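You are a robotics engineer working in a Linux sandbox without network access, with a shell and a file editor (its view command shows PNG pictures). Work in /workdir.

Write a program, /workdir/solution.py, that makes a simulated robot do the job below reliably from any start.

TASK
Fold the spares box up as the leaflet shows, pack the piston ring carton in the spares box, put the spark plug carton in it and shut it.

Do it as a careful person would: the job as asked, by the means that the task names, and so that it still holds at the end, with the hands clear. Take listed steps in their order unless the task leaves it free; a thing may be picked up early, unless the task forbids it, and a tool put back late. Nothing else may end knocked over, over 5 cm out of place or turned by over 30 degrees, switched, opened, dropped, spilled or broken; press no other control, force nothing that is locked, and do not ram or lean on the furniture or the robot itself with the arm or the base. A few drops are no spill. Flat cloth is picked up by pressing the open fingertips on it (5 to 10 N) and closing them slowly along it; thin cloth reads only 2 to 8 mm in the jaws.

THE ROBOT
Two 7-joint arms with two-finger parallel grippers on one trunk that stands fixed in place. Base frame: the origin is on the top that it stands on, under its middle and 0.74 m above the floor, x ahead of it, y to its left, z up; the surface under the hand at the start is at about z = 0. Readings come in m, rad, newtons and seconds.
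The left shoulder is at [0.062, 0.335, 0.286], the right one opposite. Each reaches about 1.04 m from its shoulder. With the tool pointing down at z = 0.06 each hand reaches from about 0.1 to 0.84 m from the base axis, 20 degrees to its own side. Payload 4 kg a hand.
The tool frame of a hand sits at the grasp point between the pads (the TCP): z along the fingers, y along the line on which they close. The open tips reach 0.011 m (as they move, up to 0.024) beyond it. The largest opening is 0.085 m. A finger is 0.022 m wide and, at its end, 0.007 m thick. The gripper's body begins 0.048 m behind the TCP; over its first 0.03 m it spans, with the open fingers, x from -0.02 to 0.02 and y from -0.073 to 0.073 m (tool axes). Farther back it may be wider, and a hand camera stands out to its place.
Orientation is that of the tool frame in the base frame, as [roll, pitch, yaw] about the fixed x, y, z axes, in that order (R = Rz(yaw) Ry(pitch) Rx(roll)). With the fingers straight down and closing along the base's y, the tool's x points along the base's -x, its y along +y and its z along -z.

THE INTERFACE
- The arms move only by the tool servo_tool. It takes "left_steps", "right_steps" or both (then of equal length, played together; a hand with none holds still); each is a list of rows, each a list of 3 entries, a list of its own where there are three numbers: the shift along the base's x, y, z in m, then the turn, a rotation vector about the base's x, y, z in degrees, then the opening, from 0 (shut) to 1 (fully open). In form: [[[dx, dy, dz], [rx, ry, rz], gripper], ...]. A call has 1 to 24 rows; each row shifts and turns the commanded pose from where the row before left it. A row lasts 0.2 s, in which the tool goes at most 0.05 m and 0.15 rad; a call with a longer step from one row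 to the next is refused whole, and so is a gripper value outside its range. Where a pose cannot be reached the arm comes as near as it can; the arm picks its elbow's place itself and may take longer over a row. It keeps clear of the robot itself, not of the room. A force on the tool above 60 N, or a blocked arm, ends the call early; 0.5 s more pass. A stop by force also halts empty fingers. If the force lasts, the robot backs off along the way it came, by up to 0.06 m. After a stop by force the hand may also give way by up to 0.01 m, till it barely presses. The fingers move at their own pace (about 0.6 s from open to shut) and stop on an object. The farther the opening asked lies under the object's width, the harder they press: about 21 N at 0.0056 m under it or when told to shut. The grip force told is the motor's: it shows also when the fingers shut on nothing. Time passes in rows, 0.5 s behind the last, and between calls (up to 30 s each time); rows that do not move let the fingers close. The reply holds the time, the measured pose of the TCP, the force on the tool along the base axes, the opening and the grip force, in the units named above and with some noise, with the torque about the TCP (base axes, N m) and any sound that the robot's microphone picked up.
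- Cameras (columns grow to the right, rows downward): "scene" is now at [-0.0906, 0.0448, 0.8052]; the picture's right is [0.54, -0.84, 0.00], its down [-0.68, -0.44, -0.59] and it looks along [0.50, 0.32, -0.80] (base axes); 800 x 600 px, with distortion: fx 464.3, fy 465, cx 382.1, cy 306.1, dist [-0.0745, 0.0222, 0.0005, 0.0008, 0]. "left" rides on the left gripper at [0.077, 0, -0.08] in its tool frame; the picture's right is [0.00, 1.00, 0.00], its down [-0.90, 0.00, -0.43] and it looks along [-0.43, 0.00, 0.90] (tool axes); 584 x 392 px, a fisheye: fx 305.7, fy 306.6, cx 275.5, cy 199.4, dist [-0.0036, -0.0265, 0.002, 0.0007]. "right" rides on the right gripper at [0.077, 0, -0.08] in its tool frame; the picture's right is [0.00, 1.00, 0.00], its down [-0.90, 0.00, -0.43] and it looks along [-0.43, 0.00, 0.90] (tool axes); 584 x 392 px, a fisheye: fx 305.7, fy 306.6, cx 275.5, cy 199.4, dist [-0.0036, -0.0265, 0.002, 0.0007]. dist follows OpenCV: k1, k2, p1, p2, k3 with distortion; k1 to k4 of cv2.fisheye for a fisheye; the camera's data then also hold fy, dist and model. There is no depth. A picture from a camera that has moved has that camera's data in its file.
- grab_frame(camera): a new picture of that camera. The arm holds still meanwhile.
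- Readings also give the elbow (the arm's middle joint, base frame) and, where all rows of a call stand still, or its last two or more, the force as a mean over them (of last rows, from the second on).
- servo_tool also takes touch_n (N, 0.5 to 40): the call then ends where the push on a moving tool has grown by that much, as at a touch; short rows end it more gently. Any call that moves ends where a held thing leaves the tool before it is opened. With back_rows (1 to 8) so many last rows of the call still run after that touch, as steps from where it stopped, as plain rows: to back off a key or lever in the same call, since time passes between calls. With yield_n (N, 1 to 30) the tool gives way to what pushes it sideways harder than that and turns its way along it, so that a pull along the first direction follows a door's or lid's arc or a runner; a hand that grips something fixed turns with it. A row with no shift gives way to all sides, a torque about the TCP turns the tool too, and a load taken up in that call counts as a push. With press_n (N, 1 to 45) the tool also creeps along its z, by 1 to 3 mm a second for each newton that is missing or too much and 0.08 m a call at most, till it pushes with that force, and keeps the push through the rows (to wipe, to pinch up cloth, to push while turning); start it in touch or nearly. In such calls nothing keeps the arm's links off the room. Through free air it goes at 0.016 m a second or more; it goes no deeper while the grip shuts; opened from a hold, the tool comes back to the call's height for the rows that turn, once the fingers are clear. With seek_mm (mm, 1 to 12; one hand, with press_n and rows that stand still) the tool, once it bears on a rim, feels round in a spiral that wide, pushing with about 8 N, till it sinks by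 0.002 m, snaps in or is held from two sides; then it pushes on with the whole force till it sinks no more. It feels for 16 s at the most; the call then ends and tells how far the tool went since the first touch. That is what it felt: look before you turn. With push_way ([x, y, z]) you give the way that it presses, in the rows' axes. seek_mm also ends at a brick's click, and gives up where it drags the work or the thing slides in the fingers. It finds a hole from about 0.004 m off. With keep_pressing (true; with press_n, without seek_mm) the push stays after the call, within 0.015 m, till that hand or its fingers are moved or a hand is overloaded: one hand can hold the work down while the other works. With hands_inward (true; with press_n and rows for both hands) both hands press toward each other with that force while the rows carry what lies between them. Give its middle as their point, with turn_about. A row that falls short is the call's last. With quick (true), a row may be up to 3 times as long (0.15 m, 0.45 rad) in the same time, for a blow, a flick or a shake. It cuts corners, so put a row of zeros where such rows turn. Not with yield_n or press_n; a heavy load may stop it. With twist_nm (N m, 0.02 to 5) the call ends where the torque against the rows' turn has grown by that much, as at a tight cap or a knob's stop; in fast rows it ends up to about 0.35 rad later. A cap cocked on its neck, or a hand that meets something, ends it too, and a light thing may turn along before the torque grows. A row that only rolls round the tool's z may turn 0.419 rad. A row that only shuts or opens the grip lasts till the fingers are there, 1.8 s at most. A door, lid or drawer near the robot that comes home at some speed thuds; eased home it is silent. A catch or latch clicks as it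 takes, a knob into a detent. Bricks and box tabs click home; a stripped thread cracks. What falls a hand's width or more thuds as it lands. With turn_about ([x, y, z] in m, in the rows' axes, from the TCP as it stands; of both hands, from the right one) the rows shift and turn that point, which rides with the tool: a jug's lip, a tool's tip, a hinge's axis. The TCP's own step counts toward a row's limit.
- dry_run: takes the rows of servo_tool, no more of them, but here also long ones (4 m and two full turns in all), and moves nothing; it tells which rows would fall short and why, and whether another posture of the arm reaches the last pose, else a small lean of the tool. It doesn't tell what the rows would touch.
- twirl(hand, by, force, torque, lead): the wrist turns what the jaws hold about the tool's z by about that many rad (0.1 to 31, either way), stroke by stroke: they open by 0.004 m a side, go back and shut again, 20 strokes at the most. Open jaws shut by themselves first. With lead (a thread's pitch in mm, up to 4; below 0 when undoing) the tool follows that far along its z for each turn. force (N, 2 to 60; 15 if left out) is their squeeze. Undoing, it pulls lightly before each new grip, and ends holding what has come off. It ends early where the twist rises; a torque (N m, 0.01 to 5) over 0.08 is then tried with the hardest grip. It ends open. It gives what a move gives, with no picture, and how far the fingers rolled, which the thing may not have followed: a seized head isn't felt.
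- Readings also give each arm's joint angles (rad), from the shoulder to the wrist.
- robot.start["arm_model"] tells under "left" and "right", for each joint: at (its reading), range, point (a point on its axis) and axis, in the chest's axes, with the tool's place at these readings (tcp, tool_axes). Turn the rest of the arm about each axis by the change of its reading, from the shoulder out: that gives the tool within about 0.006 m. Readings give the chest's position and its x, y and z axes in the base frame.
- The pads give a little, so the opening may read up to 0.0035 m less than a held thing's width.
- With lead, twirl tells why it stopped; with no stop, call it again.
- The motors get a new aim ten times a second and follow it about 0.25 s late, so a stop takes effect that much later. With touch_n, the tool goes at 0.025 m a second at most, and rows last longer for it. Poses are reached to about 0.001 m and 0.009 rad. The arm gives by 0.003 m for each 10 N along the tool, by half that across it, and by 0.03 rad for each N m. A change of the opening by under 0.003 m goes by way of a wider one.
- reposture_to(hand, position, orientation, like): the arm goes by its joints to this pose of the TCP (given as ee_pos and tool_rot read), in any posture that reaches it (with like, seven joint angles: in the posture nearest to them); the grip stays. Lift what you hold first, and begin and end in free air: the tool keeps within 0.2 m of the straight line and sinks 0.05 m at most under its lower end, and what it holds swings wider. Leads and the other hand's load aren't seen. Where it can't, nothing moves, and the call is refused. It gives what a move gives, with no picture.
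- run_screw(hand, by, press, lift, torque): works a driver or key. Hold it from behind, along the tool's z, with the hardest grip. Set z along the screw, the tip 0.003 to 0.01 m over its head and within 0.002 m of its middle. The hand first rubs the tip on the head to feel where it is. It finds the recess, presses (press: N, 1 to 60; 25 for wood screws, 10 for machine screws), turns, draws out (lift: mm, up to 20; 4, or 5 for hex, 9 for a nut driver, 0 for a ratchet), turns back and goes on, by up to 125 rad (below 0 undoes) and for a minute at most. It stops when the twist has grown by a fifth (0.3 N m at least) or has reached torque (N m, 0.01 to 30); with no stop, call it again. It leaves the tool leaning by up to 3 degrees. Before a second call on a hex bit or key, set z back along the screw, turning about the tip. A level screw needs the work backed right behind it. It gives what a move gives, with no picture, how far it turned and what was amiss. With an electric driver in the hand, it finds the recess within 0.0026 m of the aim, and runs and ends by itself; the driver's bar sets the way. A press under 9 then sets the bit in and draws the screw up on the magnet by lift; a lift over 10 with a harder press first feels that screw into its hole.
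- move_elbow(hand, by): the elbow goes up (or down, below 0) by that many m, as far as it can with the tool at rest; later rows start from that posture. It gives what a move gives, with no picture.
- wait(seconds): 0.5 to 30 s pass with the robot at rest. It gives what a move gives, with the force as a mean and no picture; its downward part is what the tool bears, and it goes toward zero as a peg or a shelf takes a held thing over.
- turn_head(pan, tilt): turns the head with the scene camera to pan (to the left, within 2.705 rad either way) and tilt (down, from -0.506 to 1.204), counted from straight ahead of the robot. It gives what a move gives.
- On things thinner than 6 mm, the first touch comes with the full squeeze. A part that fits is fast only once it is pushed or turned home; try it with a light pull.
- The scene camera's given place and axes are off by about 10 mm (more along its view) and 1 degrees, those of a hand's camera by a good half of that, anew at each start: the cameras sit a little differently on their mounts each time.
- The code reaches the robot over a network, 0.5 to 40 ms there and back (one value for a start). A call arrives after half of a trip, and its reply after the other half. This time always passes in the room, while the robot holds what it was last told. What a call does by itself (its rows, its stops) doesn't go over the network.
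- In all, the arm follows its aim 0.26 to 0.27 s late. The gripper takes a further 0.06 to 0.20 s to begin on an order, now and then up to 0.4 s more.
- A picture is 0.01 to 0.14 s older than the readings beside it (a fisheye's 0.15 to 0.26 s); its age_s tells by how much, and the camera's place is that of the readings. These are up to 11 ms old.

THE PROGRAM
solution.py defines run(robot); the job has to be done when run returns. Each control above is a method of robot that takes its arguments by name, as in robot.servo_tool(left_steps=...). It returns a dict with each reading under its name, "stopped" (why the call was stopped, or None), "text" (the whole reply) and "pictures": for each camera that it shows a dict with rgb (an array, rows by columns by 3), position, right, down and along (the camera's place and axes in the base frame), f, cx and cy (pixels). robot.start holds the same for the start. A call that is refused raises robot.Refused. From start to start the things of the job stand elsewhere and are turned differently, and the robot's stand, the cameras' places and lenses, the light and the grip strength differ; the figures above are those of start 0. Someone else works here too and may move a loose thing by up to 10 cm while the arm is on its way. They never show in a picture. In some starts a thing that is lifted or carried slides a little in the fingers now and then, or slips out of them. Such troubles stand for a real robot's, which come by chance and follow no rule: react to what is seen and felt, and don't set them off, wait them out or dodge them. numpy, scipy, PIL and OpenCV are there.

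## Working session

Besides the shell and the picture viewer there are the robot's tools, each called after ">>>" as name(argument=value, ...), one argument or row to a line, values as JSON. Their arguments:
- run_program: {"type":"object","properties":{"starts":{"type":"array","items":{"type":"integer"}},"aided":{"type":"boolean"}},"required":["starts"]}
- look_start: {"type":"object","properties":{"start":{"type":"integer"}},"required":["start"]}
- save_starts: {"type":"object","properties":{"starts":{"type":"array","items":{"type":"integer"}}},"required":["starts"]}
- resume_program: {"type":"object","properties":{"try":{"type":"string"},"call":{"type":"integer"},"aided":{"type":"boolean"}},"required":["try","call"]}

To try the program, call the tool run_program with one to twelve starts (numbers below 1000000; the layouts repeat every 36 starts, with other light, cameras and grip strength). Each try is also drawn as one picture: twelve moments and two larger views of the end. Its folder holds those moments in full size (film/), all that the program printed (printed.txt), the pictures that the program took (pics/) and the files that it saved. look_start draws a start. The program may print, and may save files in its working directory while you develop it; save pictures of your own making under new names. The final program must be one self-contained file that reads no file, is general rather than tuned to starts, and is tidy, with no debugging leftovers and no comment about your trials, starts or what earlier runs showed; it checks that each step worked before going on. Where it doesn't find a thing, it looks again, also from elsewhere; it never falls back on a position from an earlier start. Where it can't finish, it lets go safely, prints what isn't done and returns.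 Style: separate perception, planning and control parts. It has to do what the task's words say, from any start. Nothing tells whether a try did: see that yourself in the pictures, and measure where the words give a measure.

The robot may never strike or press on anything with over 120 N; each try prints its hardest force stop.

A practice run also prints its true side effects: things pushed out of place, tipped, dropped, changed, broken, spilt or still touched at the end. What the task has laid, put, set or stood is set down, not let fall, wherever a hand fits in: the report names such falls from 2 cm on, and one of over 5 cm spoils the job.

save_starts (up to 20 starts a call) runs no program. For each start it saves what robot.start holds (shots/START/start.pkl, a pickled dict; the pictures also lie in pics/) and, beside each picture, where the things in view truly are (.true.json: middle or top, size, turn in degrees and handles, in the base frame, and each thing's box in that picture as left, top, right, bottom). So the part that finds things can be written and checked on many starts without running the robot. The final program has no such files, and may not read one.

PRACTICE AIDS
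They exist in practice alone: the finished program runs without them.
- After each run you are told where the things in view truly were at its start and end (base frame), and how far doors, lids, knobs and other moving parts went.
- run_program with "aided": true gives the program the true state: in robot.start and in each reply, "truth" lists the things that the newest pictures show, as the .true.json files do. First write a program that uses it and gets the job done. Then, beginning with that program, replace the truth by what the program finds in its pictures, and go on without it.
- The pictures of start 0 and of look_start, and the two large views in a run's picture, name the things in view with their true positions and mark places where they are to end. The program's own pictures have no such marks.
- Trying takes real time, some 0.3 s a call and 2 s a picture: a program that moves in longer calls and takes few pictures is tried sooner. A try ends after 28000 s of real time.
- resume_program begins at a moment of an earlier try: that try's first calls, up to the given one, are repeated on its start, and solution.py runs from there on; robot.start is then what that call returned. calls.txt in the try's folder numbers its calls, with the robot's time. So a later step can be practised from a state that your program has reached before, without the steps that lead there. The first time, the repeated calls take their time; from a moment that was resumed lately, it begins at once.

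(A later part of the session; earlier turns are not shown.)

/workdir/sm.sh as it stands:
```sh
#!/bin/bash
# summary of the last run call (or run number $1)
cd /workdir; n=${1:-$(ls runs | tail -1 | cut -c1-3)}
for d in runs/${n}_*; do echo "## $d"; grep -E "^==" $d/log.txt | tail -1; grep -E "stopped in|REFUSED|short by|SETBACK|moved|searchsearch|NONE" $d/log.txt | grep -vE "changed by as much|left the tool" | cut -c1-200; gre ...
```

>>> run_program(
  starts=[148,184,220,256,3,9,15,22,31,33],
  aided=true,
)

```text
start 148: the program ran to its end; ended at 1092 s after 450 calls; force stops 0; side effects: none; picture: runs/068_start148/film.png
truly, at the start (base frame, m): spares box middle [0.061, -0.174, 0.002], turned 179.0 degrees; piston ring carton middle [0.118, 0.08, 0.009], turned 126.0 degrees; spares box inside top [0.061, -0.176, 0.003], turned 179.0 degrees; spark plug carton middle [0.044, 0.241, 0.011], turned -25.0 degrees; idle screw middle [0.433, -0.502, 0.079], turned to 180.0 degrees (shut 0.0, open 540.0); pilot jet middle [0.445, -0.465, 0.083], turned -70.0 degrees; box leaflet middle [0.351, 0.041, 0.133], turned -101.0 degrees; throttle lever middle [0.42, -0.493, 0.047], turned to -0.0 degrees (shut 0.0, open 75.0); choke knob middle [0.398, -0.468, 0.054], slid to 0.0 (shut 0.0, open 0.013); stripped carburettor middle [0.443, -0.458, 0.046], turned -70.0 degrees; float bowl middle [0.522, -0.646, 0.02], turned -48.0 degrees; throttle slide middle [0.622, -0.238, 0.018], turned -108.0 degrees; fallen leaf middle [0.434, -0.702, 0.001], turned -120.0 degrees; float pin middle [0.503, -0.574, 0.001], turned -37.0 degrees; main jet middle [0.528, -0.269, 0.004], turned 4.0 degrees; jet needle middle [0.52, -0.539, 0.001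], turned -44.0 degrees
truly, at the end (base frame, m): spares box middle [0.584, 0.293, 0.002], turned 45.0 degrees; spares box inside top [0.583, 0.294, 0.003], turned 45.0 degrees; box leaflet middle [0.339, 0.032, 0.133], turned -100.0 degrees; idle screw middle [0.433, -0.502, 0.079], turned to 180.0 degrees (shut 0.0, open 540.0); stripped carburettor middle [0.443, -0.458, 0.046], turned -70.0 degrees; choke knob middle [0.398, -0.468, 0.054], slid to 0.0 (shut 0.0, open 0.013); twin float middle [0.504, -0.351, 0.009], turned -67.0 degrees; throttle lever middle [0.42, -0.493, 0.047], turned to -0.0 degrees (shut 0.0, open 75.0); diaphragm cover middle [0.564, -0.341, 0.009], turned -80.0 degrees; spares box left lid wing middle [0.523, 0.238, 0.034], turned to 90.5 degrees (shut 90.0, open 0.0); plunger nut middle [0.478, -0.314, 0.006], turned -125.0 degrees; spares box left side middle [0.523, 0.232, 0.027], turned to 89.3 degrees (shut 90.0, open 0.0); slide spring middle [0.559, -0.288, 0.008], turned 17.0 degrees; main jet middle [0.528, -0.269, 0.004], turned 4.0 degrees; printed wrapper middle [0.542, -0.287, 0.0], its own corners [[0.388, -0.261, 0.006], [0.511, -0.44, 0.0], [0.696, -0.313, 0.004], [0.573, -0.134, 0.007]], 100% lying open; fallen leaf middle [0.623, -0.337, 0.002], turned -115.0 degrees
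truly, parts that move: idle screw turns from 0 (shut) to 540 (open) degrees: 180 at the start, 180 to 180 on the way, 180 at the end; throttle lever turns from 0 (shut) to 75 (open) degrees: -0 at the start, -0 to -0 on the way, -0 at the end; choke knob slides from 0 (shut) to 13 (open) mm: 0 at the start, 0 to 0 on the way, 0 at the end; spares box left front ear turns from 90 (shut) to 0 (open) degrees: -0 at the start, -27.5 to 166 on the way, 89.6 at the end; spares box left side turns from 90 (shut) to 0 (open) degrees: -0 at the start, -0 to 146 on the way, 89.3 at the end; spares box left back ear turns from 90 (shut) to 0 (open) degrees: 0 at the start, -27.4 to 168.4 on the way, 89.4 at the end; spares box left lid wing turns from 90 (shut) to 0 (open) degrees: 0 at the start, 0 to 154.6 on the way, 90.5 at the end; spares box back wall turns from 90 (shut) to 0 (open) degrees: -0 at the start, -0.1 to 90.5 on the way, 87.5 at the end

start 184: the program ran to its end; ended at 1180 s after 495 calls; force stops 0; side effects: none; picture: runs/068_start184/film.png
truly, at the start (base frame, m): spares box middle [0.061, -0.174, 0.002], turned 179.0 degrees; piston ring carton middle [0.118, 0.08, 0.009], turned 126.0 degrees; spares box inside top [0.061, -0.176, 0.003], turned 179.0 degrees; spark plug carton middle [0.044, 0.241, 0.011], turned -25.0 degrees; pilot jet middle [0.445, -0.465, 0.083], turned -70.0 degrees; idle screw middle [0.433, -0.502, 0.079], turned to 180.0 degrees (shut 0.0, open 540.0); box leaflet middle [0.351, 0.041, 0.133], turned -101.0 degrees; choke knob middle [0.398, -0.468, 0.054], slid to 0.0 (shut 0.0, open 0.013); throttle lever middle [0.42, -0.493, 0.047], turned to -0.0 degrees (shut 0.0, open 75.0); stripped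 carburettor middle [0.443, -0.458, 0.046], turned -70.0 degrees; jet needle middle [0.52, -0.539, 0.001], turned -44.0 degrees; bowl screw middle [0.51, -0.387, 0.003], turned 9.0 degrees; twin float middle [0.504, -0.351, 0.009], turned -67.0 degrees; short screwdriver middle [0.615, -0.563, 0.01], turned -90.0 degrees; float bowl middle [0.522, -0.646, 0.02], turned -48.0 degrees; bowl screw middle [0.46, -0.339, 0.003], turned 72.0 degrees
truly, at the end (base frame, m): spares box middle [0.598, 0.304, 0.002], turned 45.0 degrees; spares box inside top [0.597, 0.306, 0.003], turned 45.0 degrees; box leaflet middle [0.352, 0.046, 0.133], turned -102.0 degrees; idle screw middle [0.433, -0.502, 0.079], turned to 180.0 degrees (shut 0.0, open 540.0); stripped carburettor middle [0.443, -0.458, 0.046], turned -70.0 degrees; choke knob middle [0.398, -0.468, 0.054], slid to 0.0 (shut 0.0, open 0.013); twin float middle [0.504, -0.351, 0.009], turned -67.0 degrees; throttle lever middle [0.42, -0.493, 0.047], turned to -0.0 degrees (shut 0.0, open 75.0); diaphragm cover middle [0.564, -0.341, 0.009], turned -80.0 degrees; bowl screw middle [0.51, -0.387, 0.003], turned 9.0 degrees; plunger nut middle [0.478, -0.314, 0.006], turned -125.0 degrees; spares box left lid wing middle [0.538, 0.249, 0.033], turned to 90.9 degrees (shut 90.0, open 0.0); slide spring middle [0.559, -0.288, 0.008], turned 17.0 degrees; spares box left side middle [0.537, 0.243, 0.027], turned to 89.4 degrees (shut 90.0, open 0.0); main jet middle [0.528, -0.269, 0.004], turned 4.0 degrees; printed wrapper middle [0.542, -0.287, 0.0], its own corners [[0.388, -0.261, 0.006], [0.511, -0.44, 0.0], [0.696, -0.313, 0.004], [0.573, -0.134, 0.007]], 100% lying open
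truly, parts that move: idle screw turns from 0 (shut) to 540 (open) degrees: 180 at the start, 180 to 180 on the way, 180 at the end; choke knob slides from 0 (shut) to 13 (open) mm: 0 at the start, 0 to 0 on the way, 0 at the end; throttle lever turns from 0 (shut) to 75 (open) degrees: -0 at the start, -0 to -0 on the way, -0 at the end; spares box left front ear turns from 90 (shut) to 0 (open) degrees: -0 at the start, -24.3 to 165.9 on the way, 89.6 at the end; spares box left back ear turns from 90 (shut) to 0 (open) degrees: 0 at the start, -24.2 to 172 on the way, 89.4 at the end; spares box left side turns from 90 (shut) to 0 (open) degrees: -0 at the start, -0 to 144.9 on the way, 89.4 at the end; spares box left lid wing turns from 90 (shut) to 0 (open) degrees: 0 at the start, 0 to 155 on the way, 90.9 at the end; spares box back wall turns from 90 (shut) to 0 (open) degrees: -0 at the start, -0.1 to 90.5 on the way, 87.5 at the end

start 220: the program ran to its end; ended at 1162 s after 489 calls; force stops 0; side effects: none; picture: runs/068_start220/film.png
truly, at the start (base frame, m): spares box middle [0.061, -0.174, 0.002], turned 179.0 degrees; piston ring carton middle [0.118, 0.08, 0.009], turned 126.0 degrees; spares box inside top [0.061, -0.176, 0.003], turned 179.0 degrees; spark plug carton middle [0.044, 0.241, 0.011], turned -25.0 degrees; pilot jet middle [0.445, -0.465, 0.083], turned -70.0 degrees; idle screw middle [0.433, -0.502, 0.079], turned to 180.0 degrees (shut 0.0, open 540.0); box leaflet middle [0.351, 0.041, 0.133], turned -101.0 degrees; choke knob middle [0.398, -0.468, 0.054], slid to 0.0 (shut 0.0, open 0.013); throttle lever middle [0.42, -0.493, 0.047], turned to -0.0 degrees (shut 0.0, open 75.0); stripped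 carburettor middle [0.443, -0.458, 0.046], turned -70.0 degrees; oily cotton waste middle [0.317, -0.384, 0.016]; twin float middle [0.504, -0.351, 0.009], turned -67.0 degrees; jet needle middle [0.52, -0.539, 0.001], turned -44.0 degrees; plunger nut middle [0.478, -0.314, 0.006], turned -125.0 degrees; diaphragm cover middle [0.564, -0.34, 0.009], turned -80.0 degrees; float bowl middle [0.522, -0.646, 0.02], turned -48.0 degrees
truly, at the end (base frame, m): spares box middle [0.596, 0.306, 0.002], turned 45.0 degrees; spares box inside top [0.595, 0.308, 0.003], turned 45.0 degrees; box leaflet middle [0.355, 0.047, 0.133], turned -100.0 degrees; idle screw middle [0.433, -0.502, 0.079], turned to 180.0 degrees (shut 0.0, open 540.0); stripped carburettor middle [0.443, -0.458, 0.046], turned -70.0 degrees; choke knob middle [0.398, -0.468, 0.054], slid to 0.0 (shut 0.0, open 0.013); twin float middle [0.504, -0.351, 0.009], turned -67.0 degrees; throttle lever middle [0.42, -0.493, 0.047], turned to -0.0 degrees (shut 0.0, open 75.0); spares box left lid wing middle [0.536, 0.251, 0.033], turned to 91.5 degrees (shut 90.0, open 0.0); diaphragm cover middle [0.564, -0.34, 0.009], turned -80.0 degrees; spares box left side middle [0.535, 0.245, 0.027], turned to 89.6 degrees (shut 90.0, open 0.0); plunger nut middle [0.478, -0.314, 0.006], turned -125.0 degrees; slide spring middle [0.559, -0.288, 0.008], turned 17.0 degrees; main jet middle [0.528, -0.269, 0.004], turned 4.0 degrees; printed wrapper middle [0.542, -0.287, 0.0], its own corners [[0.388, -0.261, 0.006], [0.511, -0.44, 0.0], [0.696, -0.313, 0.004], [0.573, -0.134, 0.007]], 100% lying open; fallen leaf middle [0.623, -0.337, 0.002], turned -115.0 degrees
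truly, parts that move: idle screw turns from 0 (shut) to 540 (open) degrees: 180 at the start, 180 to 180 on the way, 180 at the end; choke knob slides from 0 (shut) to 13 (open) mm: 0 at the start, 0 to 0 on the way, 0 at the end; throttle lever turns from 0 (shut) to 75 (open) degrees: -0 at the start, -0 to -0 on the way, -0 at the end; spares box left front ear turns from 90 (shut) to 0 (open) degrees: -0 at the start, -27.1 to 168.1 on the way, 89.6 at the end; spares box left side turns from 90 (shut) to 0 (open) degrees: -0 at the start, -0 to 145.9 on the way, 89.6 at the end; spares box left back ear turns from 90 (shut) to 0 (open) degrees: 0 at the start, -27 to 172 on the way, 89.4 at the end; spares box left lid wing turns from 90 (shut) to 0 (open) degrees: 0 at the start, 0 to 155.6 on the way, 91.5 at the end; spares box back wall turns from 90 (shut) to 0 (open) degrees: -0 at the start, -0.1 to 90.5 on the way, 87.5 at the end

start 256: the program ran to its end; ended at 1109 s after 469 calls; force stops 0; side effects: none; picture: runs/068_start256/film.png
truly, at the start (base frame, m): spares box middle [0.061, -0.174, 0.002], turned 179.0 degrees; piston ring carton middle [0.118, 0.08, 0.009], turned 126.0 degrees; spares box inside top [0.061, -0.176, 0.003], turned 179.0 degrees; spark plug carton middle [0.044, 0.241, 0.011], turned -25.0 degrees; idle screw middle [0.433, -0.502, 0.079], turned to 180.0 degrees (shut 0.0, open 540.0); pilot jet middle [0.445, -0.465, 0.083], turned -70.0 degrees; box leaflet middle [0.351, 0.041, 0.133], turned -101.0 degrees; choke knob middle [0.398, -0.468, 0.054], slid to 0.0 (shut 0.0, open 0.013); throttle lever middle [0.42, -0.493, 0.047], turned to -0.0 degrees (shut 0.0, open 75.0); stripped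 carburettor middle [0.443, -0.458, 0.046], turned -70.0 degrees; throttle slide middle [0.622, -0.238, 0.018], turned -108.0 degrees; main jet middle [0.528, -0.269, 0.004], turned 4.0 degrees; bowl screw middle [0.504, -0.271, 0.003], turned -19.0 degrees; oily cotton waste middle [0.317, -0.384, 0.016]; slide spring middle [0.559, -0.288, 0.008], turned 17.0 degrees; float pin middle [0.503, -0.574, 0.001], turned -37.0 degrees
truly, at the end (base frame, m): spares box middle [0.585, 0.298, 0.002], turned 46.0 degrees; spares box inside top [0.584, 0.299, 0.003], turned 46.0 degrees; box leaflet middle [0.336, 0.039, 0.133], turned -100.0 degrees; idle screw middle [0.433, -0.502, 0.079], turned to 180.0 degrees (shut 0.0, open 540.0); stripped carburettor middle [0.443, -0.458, 0.046], turned -70.0 degrees; choke knob middle [0.398, -0.468, 0.054], slid to 0.0 (shut 0.0, open 0.013); twin float middle [0.504, -0.351, 0.009], turned -67.0 degrees; throttle lever middle [0.42, -0.493, 0.047], turned to -0.0 degrees (shut 0.0, open 75.0); diaphragm cover middle [0.564, -0.34, 0.009], turned -80.0 degrees; spares box left lid wing middle [0.525, 0.242, 0.034], turned to 90.5 degrees (shut 90.0, open 0.0); plunger nut middle [0.478, -0.314, 0.006], turned -125.0 degrees; spares box left side middle [0.525, 0.235, 0.027], turned to 89.4 degrees (shut 90.0, open 0.0); slide spring middle [0.559, -0.288, 0.008], turned 17.0 degrees; main jet middle [0.528, -0.269, 0.004], turned 4.0 degrees; printed wrapper middle [0.542, -0.287, 0.0], its own corners [[0.388, -0.261, 0.006], [0.511, -0.44, 0.0], [0.696, -0.313, 0.004], [0.573, -0.134, 0.007]], 100% lying open; fallen leaf middle [0.623, -0.337, 0.002], turned -115.0 degrees
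truly, parts that move: idle screw turns from 0 (shut) to 540 (open) degrees: 180 at the start, 180 to 180 on the way, 180 at the end; choke knob slides from 0 (shut) to 13 (open) mm: 0 at the start, 0 to 0 on the way, 0 at the end; throttle lever turns from 0 (shut) to 75 (open) degrees: -0 at the start, -0 to -0 on the way, -0 at the end; spares box left front ear turns from 90 (shut) to 0 (open) degrees: -0 at the start, -24.4 to 167.8 on the way, 89.6 at the end; spares box left side turns from 90 (shut) to 0 (open) degrees: -0 at the start, -0 to 144.9 on the way, 89.4 at the end; spares box left back ear turns from 90 (shut) to 0 (open) degrees: 0 at the start, -24.3 to 168.6 on the way, 89.4 at the end; spares box left lid wing turns from 90 (shut) to 0 (open) degrees: 0 at the start, 0 to 154 on the way, 90.5 at the end; spares box back wall turns from 90 (shut) to 0 (open) degrees: -0 at the start, -0.1 to 90.5 on the way, 87.5 at the end

start 3: the program ran to its end; ended at 436 s after 197 calls; force stops 0; side effects: none; picture: runs/068_start3/film.png
truly, at the start (base frame, m): spares box middle [0.261, 0.509, 0.002], turned 44.0 degrees; piston ring carton middle [0.518, 0.384, 0.009], turned 108.0 degrees; spares box inside top [0.26, 0.511, 0.003], turned 44.0 degrees; spark plug carton middle [0.619, 0.249, 0.011], turned -9.0 degrees; box leaflet middle [0.232, 0.059, 0.133], turned 137.0 degrees; sweet wrapper middle [0.514, 0.076, 0.0], its own corners [[0.527, 0.094, 0.0], [0.492, 0.075, 0.0], [0.5, 0.059, 0.0], [0.535, 0.078, 0.0]], 100% lying open; pebble middle [0.52, 0.099, 0.002], turned -175.0 degrees; spares box right front ear middle [0.41, 0.516, 0.002], turned to -0.0 degrees (shut 90.0, open 0.0); spares box right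 side middle [0.343, 0.587, 0.002], turned to -0.0 degrees (shut 90.0, open 0.0); spares box right back ear middle [0.276, 0.657, 0.002], turned to 0.0 degrees (shut 90.0, open 0.0); spares box front wall middle [0.328, 0.439, 0.002], turned to -0.0 degrees (shut 90.0, open 0.0); spares box wall top middle [0.348, 0.418, 0.002], turned to -0.0 degrees (shut 90.0, open 0.0); spares box inner wall middle [0.368, 0.397, 0.002], turned to -0.0 degrees (shut 90.0, open 0.0); spares box back wall middle [0.194, 0.58, 0.002], turned to -0.0 degrees (shut 90.0, open 0.0); spares box right lid wing middle [0.202, 0.719, 0.002], turned to 0.0 degrees (shut 90.0, open 0.0); spares box left front ear middle [0.247, 0.362, 0.002], turned to -0.0 degrees (shut 90.0, open 0.0)
truly, at the end (base frame, m): spares box middle [0.514, 0.23, 0.002], turned 45.0 degrees; piston ring carton middle [0.636, 0.107, 0.009], turned -134.0 degrees; spares box inside top [0.513, 0.231, 0.003], turned 45.0 degrees; spark plug carton middle [0.68, 0.006, 0.011], turned -45.0 degrees; spares box wall top middle [0.562, 0.182, 0.053], turned to 80.8 degrees (shut 90.0, open 0.0); spares box inner wall middle [0.56, 0.185, 0.028], turned to 98.3 degrees (shut 90.0, open 0.0); spares box left side middle [0.452, 0.168, 0.027], turned to 88.9 degrees (shut 90.0, open 0.0); spares box left back ear middle [0.424, 0.236, 0.028], turned to 90.4 degrees (shut 90.0, open 0.0); spares box front wall middle [0.565, 0.18, 0.027], turned to 89.5 degrees (shut 90.0, open 0.0); spares box right back ear middle [0.506, 0.319, 0.027], turned to 90.6 degrees (shut 90.0, open 0.0); spares box right side middle [0.575, 0.292, 0.027], turned to 89.6 degrees (shut 90.0, open 0.0); sweet wrapper middle [0.514, 0.076, 0.0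], its own corners [[0.527, 0.094, 0.0], [0.492, 0.075, 0.0], [0.5, 0.059, 0.0], [0.535, 0.078, 0.0]], 100% lying open; spares box back wall middle [0.445, 0.299, 0.002], turned to -0.0 degrees (shut 90.0, open 0.0); pebble middle [0.52, 0.099, 0.002], turned -175.0 degrees; spares box lid middle [0.379, 0.363, 0.002], turned to 0.0 degrees (shut 90.0, open 0.0); spares box left lid wing middle [0.306, 0.294, 0.002], turned to 0.2 degrees (shut 90.0, open 0.0)
truly, parts that move: spares box right front ear turns from 90 (shut) to 0 (open) degrees: -0 at the start, -24.9 to 168.2 on the way, 89.6 at the end; spares box right side turns from 90 (shut) to 0 (open) degrees: -0 at the start, -0 to 145.2 on the way, 89.6 at the end; spares box right back ear turns from 90 (shut) to 0 (open) degrees: 0 at the start, -24.8 to 169.2 on the way, 90.6 at the end; spares box front wall turns from 90 (shut) to 0 (open) degrees: -0 at the start, -0 to 90.7 on the way, 89.5 at the end; spares box wall top turns from 90 (shut) to 0 (open) degrees: -0 at the start, -0 to 97.9 on the way, 80.8 at the end; spares box inner wall turns from 90 (shut) to 0 (open) degrees: -0 at the start, -0.3 to 108.3 on the way, 98.3 at the end; spares box back wall turns from 90 (shut) to 0 (open) degrees: -0 at the start, -0.1 to 0.2 on the way, -0 at the end; spares box right lid wing turns from 90 (shut) to 0 (open) degrees: 0 at the start, 0 to 0 on the way, 0 at the end

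start 9: the program ran to its end; ended at 698 s after 309 calls; force stops 0; side effects: none; picture: runs/068_start9/film.png
truly, at the start (base frame, m): spares box middle [0.368, 0.335, 0.002], turned 69.0 degrees; piston ring carton middle [0.627, 0.042, 0.009], turned 23.0 degrees; spares box inside top [0.367, 0.336, 0.003], turned 69.0 degrees; spark plug carton middle [0.512, 0.129, 0.011], turned 132.0 degrees; bottle cap middle [0.587, -0.615, 0.194], turned 135.0 degrees; solvent bottle middle [0.587, -0.615, 0.099], turned 135.0 degrees; spares box right side middle [0.408, 0.44, 0.002], turned to 0.0 degrees (shut 90.0, open 0.0); spares box right back ear middle [0.318, 0.475, 0.002], turned to 0.0 degrees (shut 90.0, open 0.0); spares box right front ear middle [0.499, 0.405, 0.002], turned to -0.0 degrees (shut 90.0, open 0.0); spares box back wall middle [0.277, 0.37, 0.002], turned to -0.0 degrees (shut 90.0, open 0.0); wash pan middle [0.75, -0.453, 0.051], turned 135.0 degrees; spares box front wall middle [0.459, 0.301, 0.002], turned to -0.0 degrees (shut 90.0, open 0.0); spares box right lid wing middle [0.224, 0.498, 0.002], turned to 0.0 degrees (shut 90.0, open 0.0); spares box wall top middle [0.486, 0.291, 0.002], turned to -0.0 degrees (shut 90.0, open 0.0); spares box lid middle [0.191, 0.403, 0.002], turned to 0.0 degrees (shut 90.0, open 0.0); spares box inner wall middle [0.513, 0.28, 0.002], turned to -0.0 degrees (shut 90.0, open 0.0)
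truly, at the end (base frame, m): spares box middle [0.517, 0.225, 0.002], turned 45.0 degrees; pebble middle [0.52, -0.042, 0.002], turned -175.0 degrees; sweet wrapper middle [0.514, -0.065, 0.0], its own corners [[0.527, -0.048, 0.0], [0.492, -0.067, 0.0], [0.5, -0.082, 0.0], [0.535, -0.064, 0.0]], 100% lying open; spares box back wall middle [0.466, 0.276, 0.027], turned to 87.4 degrees (shut 90.0, open 0.0); spares box lid middle [0.512, 0.23, 0.054], turned to 91.2 degrees (shut 90.0, open 0.0); spares box wall top middle [0.566, 0.177, 0.053], turned to 81.0 degrees (shut 90.0, open 0.0); spares box left lid wing middle [0.457, 0.17, 0.035], turned to 91.1 degrees (shut 90.0, open 0.0); fallen leaf middle [0.785, -0.036, 0.002], turned 18.0 degrees; spares box front wall middle [0.568, 0.175, 0.027], turned to 89.5 degrees (shut 90.0, open 0.0); spares box right lid wing middle [0.572, 0.286, 0.035], turned to 89.8 degrees (shut 90.0, open 0.0); spares box left side middle [0.456, 0.163, 0.027], turned to 89.1 degrees (shut 90.0, open 0.0); spares box lid flap middle [0.56, 0.183, 0.035], turned to 88.3 degrees (shut 90.0, open 0.0); spares box inner wall middle [0.563, 0.18, 0.028], turned to 98.1 degrees (shut 90.0, open 0.0); fallen leaf middle [0.768, 0.073, 0.002], turned 100.0 degrees; spares box right side middle [0.578, 0.287, 0.027], turned to 89.6 degrees (shut 90.0, open 0.0); box leaflet middle [0.205, 0.033, 0.133], turned 135.0 degrees
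truly, parts that move: spares box right side turns from 90 (shut) to 0 (open) degrees: 0 at the start, 0 to 145.8 on the way, 89.6 at the end; spares box right back ear turns from 90 (shut) to 0 (open) degrees: 0 at the start, -26.8 to 168.2 on the way, 89.4 at the end; spares box right front ear turns from 90 (shut) to 0 (open) degrees: -0 at the start, -26.8 to 170.6 on the way, 89.6 at the end; spares box back wall turns from 90 (shut) to 0 (open) degrees: -0 at the start, -0.3 to 90.5 on the way, 87.4 at the end; spares box front wall turns from 90 (shut) to 0 (open) degrees: -0 at the start, -0.1 to 90.7 on the way, 89.5 at the end; spares box right lid wing turns from 90 (shut) to 0 (open) degrees: 0 at the start, 0 to 152.8 on the way, 89.8 at the end; spares box wall top turns from 90 (shut) to 0 (open) degrees: -0 at the start, -0 to 97.4 on the way, 81 at the end; spares box lid turns from 90 (shut) to 0 (open) degrees: 0 at the start, -0.5 to 91.2 on the way, 91.2 at the end

start 15: the program ran to its end; ended at 766 s after 342 calls; force stops 0; side effects: none; picture: runs/068_start15/film.png
truly, at the start (base frame, m): spares box middle [0.319, 0.389, 0.002], turned 42.0 degrees; piston ring carton middle [0.645, 0.213, 0.009], turned -167.0 degrees; spares box inside top [0.318, 0.39, 0.003], turned 42.0 degrees; spark plug carton middle [0.624, 0.113, 0.011], turned -34.0 degrees; bottle cap middle [0.587, -0.544, 0.194], turned 135.0 degrees; solvent bottle middle [0.587, -0.544, 0.099], turned 135.0 degrees; spares box right back ear middle [0.338, 0.535, 0.002], turned to 0.0 degrees (shut 90.0, open 0.0); spares box right side middle [0.403, 0.463, 0.002], turned to -0.0 degrees (shut 90.0, open 0.0); spares box right lid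 wing middle [0.267, 0.6, 0.002], turned to 0.0 degrees (shut 90.0, open 0.0); spares box right front ear middle [0.467, 0.39, 0.002], turned to -0.0 degrees (shut 90.0, open 0.0); spares box back wall middle [0.254, 0.462, 0.002], turned to -0.0 degrees (shut 90.0, open 0.0); wash pan middle [0.75, -0.382, 0.051], turned 135.0 degrees; spares box lid middle [0.193, 0.53, 0.002], turned to 0.0 degrees (shut 90.0, open 0.0); spares box front wall middle [0.383, 0.316, 0.002], turned to -0.0 degrees (shut 90.0, open 0.0); spares box wall top middle [0.402, 0.294, 0.002], turned to -0.0 degrees (shut 90.0, open 0.0); spares box lid flap middle [0.135, 0.596, 0.002], turned to 0.0 degrees (shut 90.0, open 0.0)
truly, at the end (base frame, m): spares box middle [0.515, 0.225, 0.002], turned 45.0 degrees; spares box inside top [0.514, 0.226, 0.003], turned 45.0 degrees; sweet wrapper middle [0.514, 0.006, 0.0], its own corners [[0.527, 0.023, 0.0], [0.492, 0.004, 0.0], [0.5, -0.012, 0.0], [0.535, 0.007, 0.0]], 100% lying open; pebble middle [0.52, 0.029, 0.002], turned -175.0 degrees; spares box back wall middle [0.464, 0.276, 0.027], turned to 87.5 degrees (shut 90.0, open 0.0); spares box left back ear middle [0.426, 0.232, 0.027], turned to 89.4 degrees (shut 90.0, open 0.0); spares box lid middle [0.51, 0.23, 0.052], turned to 92.5 degrees (shut 90.0, open 0.0); spares box wall top middle [0.564, 0.177, 0.053], turned to 81.0 degrees (shut 90.0, open 0.0); spares box left lid wing middle [0.454, 0.17, 0.033], turned to 90.9 degrees (shut 90.0, open 0.0); spares box front wall middle [0.566, 0.174, 0.027], turned to 89.5 degrees (shut 90.0, open 0.0); spares box left side middle [0.454, 0.164, 0.027], turned to 89.3 degrees (shut 90.0, open 0.0); spares box inner wall middle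 [0.561, 0.179, 0.028], turned to 98.1 degrees (shut 90.0, open 0.0); spares box right lid wing middle [0.57, 0.286, 0.033], turned to 89.7 degrees (shut 90.0, open 0.0); fallen leaf middle [0.785, 0.035, 0.002], turned 18.0 degrees; spares box lid flap middle [0.558, 0.182, 0.031], turned to 87.2 degrees (shut 90.0, open 0.0); spares box right side middle [0.576, 0.286, 0.027], turned to 89.5 degrees (shut 90.0, open 0.0)
truly, parts that move: spares box right back ear turns from 90 (shut) to 0 (open) degrees: 0 at the start, -25.7 to 172 on the way, 89.4 at the end; spares box right side turns from 90 (shut) to 0 (open) degrees: -0 at the start, -0 to 145.5 on the way, 89.5 at the end; spares box right lid wing turns from 90 (shut) to 0 (open) degrees: 0 at the start, 0 to 152.5 on the way, 89.7 at the end; spares box right front ear turns from 90 (shut) to 0 (open) degrees: -0 at the start, -25.8 to 166.3 on the way, 89.6 at the end; spares box back wall turns from 90 (shut) to 0 (open) degrees: -0 at the start, -0.2 to 90.5 on the way, 87.5 at the end; spares box lid turns from 90 (shut) to 0 (open) degrees: 0 at the start, -0.5 to 92.5 on the way, 92.5 at the end; spares box front wall turns from 90 (shut) to 0 (open) degrees: -0 at the start, -0 to 90.7 on the way, 89.5 at the end; spares box wall top turns from 90 (shut) to 0 (open) degrees: -0 at the start, -0 to 98.1 on the way, 81 at the end

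start 22: the program ran to its end; ended at 385 s after 173 calls; force stops 0; side effects: none; picture: runs/068_start22/film.png
truly, at the start (base frame, m): spares box middle [0.327, 0.364, 0.002], turned 31.0 degrees; piston ring carton middle [0.451, 0.102, 0.009], turned 69.0 degrees; spares box inside top [0.326, 0.365, 0.003], turned 31.0 degrees; spark plug carton middle [0.545, 0.046, 0.011], turned 9.0 degrees; bottle cap middle [0.587, -0.615, 0.194], turned 135.0 degrees; solvent bottle middle [0.587, -0.615, 0.099], turned 135.0 degrees; spares box right back ear middle [0.373, 0.504, 0.002], turned to 0.0 degrees (shut 90.0, open 0.0); spares box right lid wing middle [0.315, 0.581, 0.002], turned to 0.0 degrees (shut 90.0, open 0.0); spares box right side middle [0.423, 0.421, 0.002], turned to -0.0 degrees (shut 90.0, open 0.0); wash pan middle [0.75, -0.453, 0.051], turned 135.0 degrees; spares box back wall middle [0.277, 0.447, 0.002], turned to -0.0 degrees (shut 90.0, open 0.0); spares box lid middle [0.23, 0.526, 0.002], turned to -0.0 degrees (shut 90.0, open 0.0); spares box right front ear middle [0.473, 0.338, 0.002], turned to -0.0 degrees (shut 90.0, open 0.0); spares box lid flap middle [0.185, 0.601, 0.002], turned to 0.0 degrees (shut 90.0, open 0.0); spares box front wall middle [0.377, 0.28, 0.002], turned to -0.0 degrees (shut 90.0, open 0.0); spares box left lid wing middle [0.141, 0.477, 0.002], turned to 0.0 degrees (shut 90.0, open 0.0)
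truly, at the end (base frame, m): spares box middle [0.514, 0.229, 0.002], turned 45.0 degrees; piston ring carton middle [0.66, 0.097, 0.009], turned 136.0 degrees; spares box inside top [0.513, 0.231, 0.003], turned 45.0 degrees; spark plug carton middle [0.545, 0.046, 0.011], turned 9.0 degrees; spares box wall top middle [0.562, 0.181, 0.053], turned to 81.0 degrees (shut 90.0, open 0.0); pebble middle [0.52, -0.042, 0.002], turned -175.0 degrees; sweet wrapper middle [0.514, -0.065, 0.0], its own corners [[0.527, -0.048, 0.0], [0.492, -0.067, 0.0], [0.5, -0.082, 0.0], [0.535, -0.064, 0.0]], 100% lying open; spares box inner wall middle [0.559, 0.183, 0.028], turned to 98.1 degrees (shut 90.0, open 0.0); spares box left side middle [0.452, 0.168, 0.027], turned to 89.0 degrees (shut 90.0, open 0.0); spares box front wall middle [0.564, 0.178, 0.027], turned to 89.5 degrees (shut 90.0, open 0.0); spares box left back ear middle [0.424, 0.237, 0.028], turned to 88.8 degrees (shut 90.0, open 0.0); spares box right back ear middle [0.507, 0.319, 0.027], turned to 88.9 degrees (shut 90.0, open 0.0); spares box right side middle [0.575, 0.29, 0.027], turned to 89.5 degrees (shut 90.0, open 0.0); spares box back wall middle [0.445, 0.298, 0.002], turned to -0.1 degrees (shut 90.0, open 0.0); fallen leaf middle [0.785, -0.036, 0.002], turned 18.0 degrees; fallen leaf middle [0.768, 0.073, 0.002], turned 100.0 degrees
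truly, parts that move: spares box right back ear turns from 90 (shut) to 0 (open) degrees: 0 at the start, -23 to 166.1 on the way, 88.9 at the end; spares box right lid wing turns from 90 (shut) to 0 (open) degrees: 0 at the start, 0 to 0 on the way, 0 at the end; spares box right side turns from 90 (shut) to 0 (open) degrees: -0 at the start, -0 to 144.5 on the way, 89.5 at the end; spares box back wall turns from 90 (shut) to 0 (open) degrees: -0 at the start, -0.3 to 0.3 on the way, -0.1 at the end; spares box lid turns from 90 (shut) to 0 (open) degrees: -0 at the start, -0.3 to 0.2 on the way, -0.3 at the end; spares box right front ear turns from 90 (shut) to 0 (open) degrees: -0 at the start, -23.1 to 169.7 on the way, 89.6 at the end; spares box lid flap turns from 90 (shut) to 0 (open) degrees: 0 at the start, 0 to 0 on the way, 0 at the end; spares box front wall turns from 90 (shut) to 0 (open) degrees: -0 at the start, -0 to 90.6 on the way, 89.5 at the end

start 31: the program ran to its end; ended at 725 s after 316 calls; force stops 0; side effects: none; picture: runs/068_start31/film.png
truly, at the start (base frame, m): spares box middle [0.305, 0.321, 0.002], turned 49.0 degrees; piston ring carton middle [0.45, 0.12, 0.009], turned -32.0 degrees; spares box inside top [0.303, 0.322, 0.003], turned 49.0 degrees; spark plug carton middle [0.67, -0.003, 0.011], turned 75.0 degrees; bottle cap middle [0.587, -0.615, 0.194], turned 135.0 degrees; solvent bottle middle [0.587, -0.615, 0.099], turned 135.0 degrees; spares box right front ear middle [0.452, 0.342, 0.002], turned to -0.0 degrees (shut 90.0, open 0.0); spares box right side middle [0.378, 0.406, 0.002], turned to -0.0 degrees (shut 90.0, open 0.0); wash pan middle [0.75, -0.453, 0.051],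 turned 135.0 degrees; spares box right back ear middle [0.305, 0.469, 0.002], turned to 0.0 degrees (shut 90.0, open 0.0); spares box front wall middle [0.378, 0.257, 0.002], turned to -0.0 degrees (shut 90.0, open 0.0); spares box wall top middle [0.4, 0.238, 0.002], turned to -0.0 degrees (shut 90.0, open 0.0); spares box inner wall middle [0.421, 0.22, 0.002], turned to -0.0 degrees (shut 90.0, open 0.0); spares box back wall middle [0.231, 0.385, 0.002], turned to -0.0 degrees (shut 90.0, open 0.0); spares box right lid wing middle [0.226, 0.524, 0.002], turned to 0.0 degrees (shut 90.0, open 0.0); spares box left front ear middle [0.305, 0.173, 0.002], turned to -0.0 degrees (shut 90.0, open 0.0)
truly, at the end (base frame, m): pebble middle [0.52, -0.042, 0.002], turned -175.0 degrees; sweet wrapper middle [0.514, -0.065, 0.0], its own corners [[0.527, -0.048, 0.0], [0.492, -0.067, 0.0], [0.5, -0.082, 0.0], [0.535, -0.064, 0.0]], 100% lying open; spares box back wall middle [0.461, 0.275, 0.027], turned to 87.5 degrees (shut 90.0, open 0.0); spares box lid middle [0.507, 0.229, 0.052], turned to 92.7 degrees (shut 90.0, open 0.0); spares box left lid wing middle [0.452, 0.169, 0.033], turned to 90.9 degrees (shut 90.0, open 0.0); spares box left side middle [0.452, 0.162, 0.027], turned to 89.3 degrees (shut 90.0, open 0.0); spares box right lid wing middle [0.567, 0.285, 0.033], turned to 89.9 degrees (shut 90.0, open 0.0); spares box wall top middle [0.561, 0.176, 0.053], turned to 81.1 degrees (shut 90.0, open 0.0); spares box right side middle [0.573, 0.286, 0.027], turned to 89.6 degrees (shut 90.0, open 0.0); fallen leaf middle [0.785, -0.036, 0.002], turned 18.0 degrees; spares box front wall middle [0.564, 0.174, 0.027], turned to 89.5 degrees (shut 90.0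, open 0.0); spares box inner wall middle [0.559, 0.179, 0.028], turned to 98.0 degrees (shut 90.0, open 0.0); spares box lid flap middle [0.555, 0.182, 0.031], turned to 87.0 degrees (shut 90.0, open 0.0); fallen leaf middle [0.768, 0.073, 0.002], turned 100.0 degrees; box leaflet middle [0.212, 0.055, 0.133], turned 134.0 degrees; clean cotton waste middle [0.846, -0.296, 0.016]
truly, parts that move: spares box right front ear turns from 90 (shut) to 0 (open) degrees: -0 at the start, -25.6 to 167.7 on the way, 89.6 at the end; spares box right side turns from 90 (shut) to 0 (open) degrees: -0 at the start, -0 to 145.4 on the way, 89.6 at the end; spares box right back ear turns from 90 (shut) to 0 (open) degrees: 0 at the start, -25.5 to 167.3 on the way, 89.4 at the end; spares box front wall turns from 90 (shut) to 0 (open) degrees: -0 at the start, -0 to 90.6 on the way, 89.5 at the end; spares box wall top turns from 90 (shut) to 0 (open) degrees: -0 at the start, -0 to 98.1 on the way, 81.1 at the end; spares box inner wall turns from 90 (shut) to 0 (open) degrees: -0 at the start, -0.3 to 109.2 on the way, 98 at the end; spares box back wall turns from 90 (shut) to 0 (open) degrees: -0 at the start, -0.1 to 90.5 on the way, 87.5 at the end; spares box right lid wing turns from 90 (shut) to 0 (open) degrees: 0 at the start, 0 to 152.7 on the way, 89.9 at the end

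start 33: the program ran to its end; ended at 738 s after 324 calls; force stops 0; side effects: none; picture: runs/068_start33/film.png
truly, at the start (base frame, m): spares box middle [0.31, 0.386, 0.002], turned 53.0 degrees; piston ring carton middle [0.634, 0.102, 0.009], turned -16.0 degrees; spares box inside top [0.309, 0.387, 0.003], turned 53.0 degrees; spark plug carton middle [0.573, 0.209, 0.011], turned 175.0 degrees; bottle cap middle [0.587, -0.544, 0.194], turned 135.0 degrees; solvent bottle middle [0.587, -0.544, 0.099], turned 135.0 degrees; spares box right side middle [0.377, 0.476, 0.002], turned to -0.0 degrees (shut 90.0, open 0.0); spares box right front ear middle [0.455, 0.418, 0.002], turned to -0.0 degrees (shut 90.0, open 0.0); spares box right back ear middle [0.3, 0.534, 0.002], turned to 0.0 degrees (shut 90.0, open 0.0); wash pan middle [0.75, -0.382, 0.051], turned 135.0 degrees; spares box front wall middle [0.388, 0.328, 0.002], turned to -0.0 degrees (shut 90.0, open 0.0); spares box wall top middle [0.411, 0.311, 0.002], turned to -0.0 degrees (shut 90.0, open 0.0); spares box right lid wing middle [0.216, 0.582, 0.002], turned to 0.0 degrees (shut 90.0, open 0.0); spares box inner wall middle [0.434, 0.294, 0.002], turned to -0.0 degrees (shut 90.0, open 0.0); spares box back wall middle [0.232, 0.444, 0.002], turned to -0.0 degrees (shut 90.0, open 0.0); spares box lid middle [0.158, 0.499, 0.002], turned to 0.0 degrees (shut 90.0, open 0.0)
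truly, at the end (base frame, m): spares box middle [0.517, 0.223, 0.002], turned 45.0 degrees; sweet wrapper middle [0.514, 0.006, 0.0], its own corners [[0.527, 0.023, 0.0], [0.492, 0.004, 0.0], [0.5, -0.012, 0.0], [0.535, 0.007, 0.0]], 100% lying open; pebble middle [0.52, 0.029, 0.002], turned -175.0 degrees; spares box back wall middle [0.465, 0.275, 0.027], turned to 87.5 degrees (shut 90.0, open 0.0); spares box left back ear middle [0.427, 0.231, 0.027], turned to 89.4 degrees (shut 90.0, open 0.0); spares box lid middle [0.512, 0.228, 0.053], turned to 92.1 degrees (shut 90.0, open 0.0); spares box wall top middle [0.565, 0.175, 0.053], turned to 80.6 degrees (shut 90.0, open 0.0); spares box left lid wing middle [0.456, 0.168, 0.034], turned to 91.2 degrees (shut 90.0, open 0.0); spares box front wall middle [0.567, 0.172, 0.027], turned to 89.5 degrees (shut 90.0, open 0.0); spares box left side middle [0.455, 0.162, 0.027], turned to 89.5 degrees (shut 90.0, open 0.0); spares box inner wall middle [0.562, 0.178, 0.029], turned to 98.5 degrees (shut 90.0, open 0.0); spares box lid flap middle [0.559, 0.181, 0.032], turned to 87.6 degrees (shut 90.0, open 0.0); spares box right lid wing middle [0.572, 0.284, 0.034], turned to 89.8 degrees (shut 90.0, open 0.0); fallen leaf middle [0.785, 0.035, 0.002], turned 18.0 degrees; spares box right side middle [0.578, 0.285, 0.027], turned to 89.7 degrees (shut 90.0, open 0.0); fallen leaf middle [0.768, 0.144, 0.002], turned 100.0 degrees
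truly, parts that move: spares box right side turns from 90 (shut) to 0 (open) degrees: -0 at the start, -0 to 144.8 on the way, 89.7 at the end; spares box right front ear turns from 90 (shut) to 0 (open) degrees: -0 at the start, -24 to 167.6 on the way, 89.6 at the end; spares box right back ear turns from 90 (shut) to 0 (open) degrees: 0 at the start, -24 to 164.6 on the way, 89.4 at the end; spares box front wall turns from 90 (shut) to 0 (open) degrees: -0 at the start, -0 to 90.6 on the way, 89.5 at the end; spares box wall top turns from 90 (shut) to 0 (open) degrees: -0 at the start, -0 to 97.3 on the way, 80.6 at the end; spares box right lid wing turns from 90 (shut) to 0 (open) degrees: 0 at the start, 0 to 153.2 on the way, 89.8 at the end; spares box inner wall turns from 90 (shut) to 0 (open) degrees: -0 at the start, -0.5 to 108.7 on the way, 98.5 at the end; spares box back wall turns from 90 (shut) to 0 (open) degrees: -0 at the start, -0.2 to 90.5 on the way, 87.5 at the end
```

```bash
cd /workdir; ./sm.sh 068 | cut -c1-170
```

```text
## runs/068_start148
== tidying up 1109s fw=90 wt=81 iw=98 bw=88 lid=92 fl=88 fs=90 ffe=90 fbe=89 fwi=89 ns=89 nfe=90 nbe=89 nwi=90
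   moved box leaflet [0.349 0.041 0.134] [0.35  0.04  0.204] -100.0 tilt 1
   moved box leaflet [0.35  0.04  0.204] [0.464 0.154 0.202] -74.0 tilt 1
   moved box leaflet [0.464 0.154 0.202] [0.582 0.266 0.202] -48.0 tilt 0
   moved box leaflet [0.582 0.266 0.202] [0.699 0.379 0.203] -22.0 tilt 1
   moved box leaflet [0.699 0.379 0.203] [0.814 0.49  0.203] 4.0 tilt 1
   moved box leaflet [0.814 0.49  0.203] [0.932 0.603 0.204] 30.0 tilt 0
   moved box leaflet [0.932 0.603 0.204] [0.932 0.601 0.134] 30.0 tilt 0
  SEE 1 searchsearchsearchsearch err(-2.3,-1.5,0.7d) ag0.89
   moved spark plug carton [0.044 0.242 0.011] [0.096 0.163 0.011] -25.0 tilt 0
   moved spark plug carton [0.096 0.163 0.011] [0.147 0.084 0.011] -25.0 tilt 0
   moved spark plug carton [0.147 0.084 0.011] [0.154 0.075 0.011] -25.0 tilt 0
   moved piston ring carton [0.531 0.244 0.012] [0.599 0.314 0.012] 135.0 tilt 0
   moved spark plug carton [0.486 0.2   0.014] [0.554 0.27  0.014] -44.0 tilt 0
   moved box leaflet [0.933 0.6   0.134] [0.932 0.598 0.203] 30.0 tilt 1
   moved box leaflet [0.932 0.598 0.203] [0.812 0.487 0.203] 4.0 tilt 1
   moved box leaflet [0.812 0.487 0.203] [0.693 0.375 0.203] -22.0 tilt 0
   moved box leaflet [0.693 0.375 0.203] [0.575 0.261 0.203] -48.0 tilt 0
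   moved box leaflet [0.575 0.261 0.203] [0.458 0.148 0.203] -74.0 tilt 1
   moved box leaflet [0.458 0.148 0.203] [0.338 0.033 0.202] -99.0 tilt 0
   moved box leaflet [0.338 0.033 0.202] [0.338 0.032 0.133] -99.0 tilt 0
## runs/068_start15
== tidying up 801s fw=90 wt=81 iw=98 bw=88 lid=92 fl=87 fs=90 ffe=90 fbe=89 fwi=90 ns=89 nfe=90 nbe=89 nwi=91
  SETBACK the spark plug carton did not come to rest as it should
## runs/068_start184
== tidying up 1183s fw=90 wt=81 iw=98 bw=88 lid=92 fl=87 fs=90 ffe=90 fbe=89 fwi=88 ns=89 nfe=90 nbe=89 nwi=91
   moved box leaflet [0.351 0.041 0.133] [0.355 0.04  0.133] -101.0 tilt 0
   moved box leaflet [0.355 0.04  0.133] [0.355 0.039 0.199] -100.0 tilt 1
   moved box leaflet [0.355 0.039 0.199] [0.468 0.149 0.199] -74.0 tilt 0
   moved box leaflet [0.468 0.149 0.199] [0.582 0.259 0.199] -48.0 tilt 1
   moved box leaflet [0.582 0.259 0.199] [0.695 0.368 0.199] -22.0 tilt 1
   moved box leaflet [0.695 0.368 0.199] [0.81  0.475 0.199] 4.0 tilt 0
   moved box leaflet [0.81  0.475 0.199] [0.927 0.582 0.199] 30.0 tilt 1
   moved box leaflet [0.927 0.582 0.199] [0.927 0.582 0.135] 30.0 tilt 1
  SETBACK the piston ring carton slipped out of the fingers
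63 130s withdraw/shift l(226,-639,152) w38 left hand out of reach, approached as far as the arm can: row 8 (row 8: joint 4 at its end (1 is at the shoulder); short by 0.0
  SETBACK the left hand was stopped or fell short
  SEE 1 searchsearchsearchsearch err(-0.7,-0.9,0.4d) ag0.81
  SEE 1 searchsearchsearchsearch err(-1.0,-1.8,0.5d) ag0.97
  SEE 1 searchsearchsearchsearch err(-0.4,-0.9,0.0d) ag0.97
   moved spark plug carton [0.044 0.242 0.011] [0.096 0.163 0.011] -25.0 tilt 0
   moved spark plug carton [0.096 0.163 0.011] [0.148 0.084 0.011] -25.0 tilt 0
   moved spark plug carton [0.148 0.084 0.011] [0.157 0.071 0.011] -25.0 tilt 0
   moved piston ring carton [0.532 0.241 0.012] [0.614 0.322 0.012] 135.0 tilt 0
   moved spark plug carton [0.488 0.199 0.014] [0.569 0.28  0.014] -45.0 tilt 0
   moved box leaflet [0.926 0.582 0.135] [0.926 0.584 0.201] 30.0 tilt 1
   moved box leaflet [0.926 0.584 0.201] [0.81  0.477 0.203] 3.0 tilt 0
   moved box leaflet [0.81  0.477 0.203] [0.693 0.372 0.203] -23.0 tilt 0
   moved box leaflet [0.693 0.372 0.203] [0.578 0.266 0.202] -49.0 tilt 1
   moved box leaflet [0.578 0.266 0.202] [0.466 0.158 0.204] -75.0 tilt 0
   moved box leaflet [0.466 0.158 0.204] [0.351 0.047 0.202] -101.0 tilt 0
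   moved box leaflet [0.351 0.047 0.202] [0.352 0.047 0.133] -102.0 tilt 0
## runs/068_start22
== the far wing 439s fw=90 wt=81 iw=98 fs=90 ffe=90 fbe=89 ns=89 nfe=90 nbe=89
FAILED the far wing ~~~~~~~~~~^^
## runs/068_start220
== tidying up 1212s fw=90 wt=82 iw=98 bw=88 lid=92 fl=87 fs=90 ffe=90 fbe=90 fwi=90 ns=90 nfe=90 nbe=89 nwi=92
   moved box leaflet [0.351 0.041 0.133] [0.355 0.04  0.133] -101.0 tilt 0
   moved box leaflet [0.355 0.04  0.133] [0.355 0.038 0.202] -100.0 tilt 1
   moved box leaflet [0.355 0.038 0.202] [0.472 0.15  0.2  ] -74.0 tilt 0
   moved box leaflet [0.472 0.15  0.2  ] [0.592 0.256 0.199] -48.0 tilt 0
   moved box leaflet [0.592 0.256 0.199] [0.704 0.368 0.2  ] -22.0 tilt 0
   moved box leaflet [0.704 0.368 0.2  ] [0.821 0.478 0.199] 4.0 tilt 0
   moved box leaflet [0.821 0.478 0.199] [0.938 0.588 0.201] 30.0 tilt 0
   moved box leaflet [0.938 0.588 0.201] [0.937 0.588 0.134] 30.0 tilt 0
  SEE 1 searchsearchsearchsearch err(1.0,-0.7,-0.5d) ag0.86
  SEE 1 searchsearchsearchsearch err(0.5,-1.0,-0.4d) ag0.97
   moved spark plug carton [0.044 0.241 0.011] [0.099 0.167 0.011] -25.0 tilt 0
   moved spark plug carton [0.099 0.167 0.011] [0.154 0.09  0.011] -25.0 tilt 0
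   moved spark plug carton [0.154 0.09  0.011] [0.161 0.078 0.011] -25.0 tilt 0
   moved spark plug carton [0.161 0.078 0.011] [0.164 0.075 0.011] -25.0 tilt 0
   moved piston ring carton [0.531 0.242 0.012] [0.615 0.323 0.012] 135.0 tilt 0
   moved spark plug carton [0.483 0.204 0.014] [0.566 0.285 0.014] -44.0 tilt 0
   moved box leaflet [0.937 0.587 0.134] [0.938 0.583 0.137] 32.0 tilt 1
   moved box leaflet [0.938 0.583 0.137] [0.94  0.583 0.205] 32.0 tilt 1
   moved box leaflet [0.94  0.583 0.205] [0.821 0.476 0.207] 5.0 tilt 1
   moved box leaflet [0.821 0.476 0.207] [0.704 0.37  0.208] -21.0 tilt 1
   moved box leaflet [0.704 0.37  0.208] [0.587 0.264 0.208] -47.0 tilt 1
   moved box leaflet [0.587 0.264 0.208] [0.472 0.156 0.208] -74.0 tilt 1
   moved box leaflet [0.472 0.156 0.208] [0.355 0.047 0.206] -100.0 tilt 1
   moved box leaflet [0.355 0.047 0.206] [0.355 0.047 0.133] -100.0 tilt 0
## runs/068_start256
== tidying up 1133s fw=90 wt=81 iw=98 bw=88 lid=92 fl=88 fs=90 ffe=90 fbe=89 fwi=90 ns=89 nfe=90 nbe=89 nwi=90
   moved box leaflet [0.351 0.041 0.133] [0.343 0.041 0.137] -98.0 tilt 1
   moved box leaflet [0.343 0.041 0.137] [0.344 0.042 0.204] -98.0 tilt 1
   moved box leaflet [0.344 0.042 0.204] [0.456 0.15  0.206] -74.0 tilt 1
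   moved box leaflet [0.456 0.15  0.206] [0.564 0.257 0.206] -49.0 tilt 1
   moved box leaflet [0.564 0.257 0.206] [0.675 0.365 0.206] -25.0 tilt 2
   moved box leaflet [0.675 0.365 0.206] [0.787 0.466 0.203] 0.0 tilt 1
   moved box leaflet [0.787 0.466 0.203] [0.901 0.571 0.201] 24.0 tilt 1
   moved box leaflet [0.901 0.571 0.201] [0.903 0.573 0.134] 24.0 tilt 0
  SEE 1 searchsearchsearchsearch err(-2.9,-1.7,0.1d) ag0.86
  SEE 1 searchsearchsearchsearch err(-2.6,-2.0,0.1d) ag0.90
  SEE 1 searchsearchsearchsearch err(1.3,-0.8,0.2d) ag0.97
   moved spark plug carton [0.044 0.241 0.011] [0.095 0.164 0.011] -25.0 tilt 0
   moved spark plug carton [0.095 0.164 0.011] [0.148 0.084 0.011] -25.0 tilt 0
   moved spark plug carton [0.148 0.084 0.011] [0.155 0.074 0.011] -25.0 tilt 0
   moved piston ring carton [0.532 0.246 0.012] [0.601 0.318 0.012] 137.0 tilt 0
   moved spark plug carton [0.489 0.203 0.014] [0.559 0.275 0.014] -43.0 tilt 0
   moved box leaflet [0.902 0.573 0.134] [0.905 0.569 0.137] 26.0 tilt 1
   moved box leaflet [0.905 0.569 0.137] [0.906 0.569 0.205] 26.0 tilt 0
   moved box leaflet [0.906 0.569 0.205] [0.793 0.464 0.205] 1.0 tilt 0
   moved box leaflet [0.793 0.464 0.205] [0.678 0.359 0.202] -25.0 tilt 1
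   moved box leaflet [0.678 0.359 0.202] [0.562 0.254 0.202] -50.0 tilt 0
   moved box leaflet [0.562 0.254 0.202] [0.45  0.147 0.203] -75.0 tilt 1
   moved box leaflet [0.45  0.147 0.203] [0.336 0.04  0.204] -100.0 tilt 0
   moved box leaflet [0.336 0.04  0.204] [0.336 0.039 0.133] -100.0 tilt 0
## runs/068_start3
== the far wing 503s fw=90 wt=81 iw=98 fs=90 ffe=90 fbe=91 ns=89 nfe=90 nbe=90
FAILED the far wing ~~~~~~~~~~^^
## runs/068_start31
== tidying up 812s fw=90 wt=81 iw=98 bw=88 lid=93 fl=87 fs=90 ffe=90 fbe=89 fwi=90 ns=89 nfe=90 nbe=89 nwi=91
## runs/068_start33
== tidying up 771s fw=90 wt=81 iw=98 bw=88 lid=92 fl=88 fs=90 ffe=90 fbe=89 fwi=90 ns=90 nfe=90 nbe=89 nwi=91
## runs/068_start9
== tidying up 773s fw=90 wt=81 iw=98 bw=87 lid=91 fl=88 fs=90 ffe=90 fbe=89 fwi=90 ns=89 nfe=90 nbe=90 nwi=91
```

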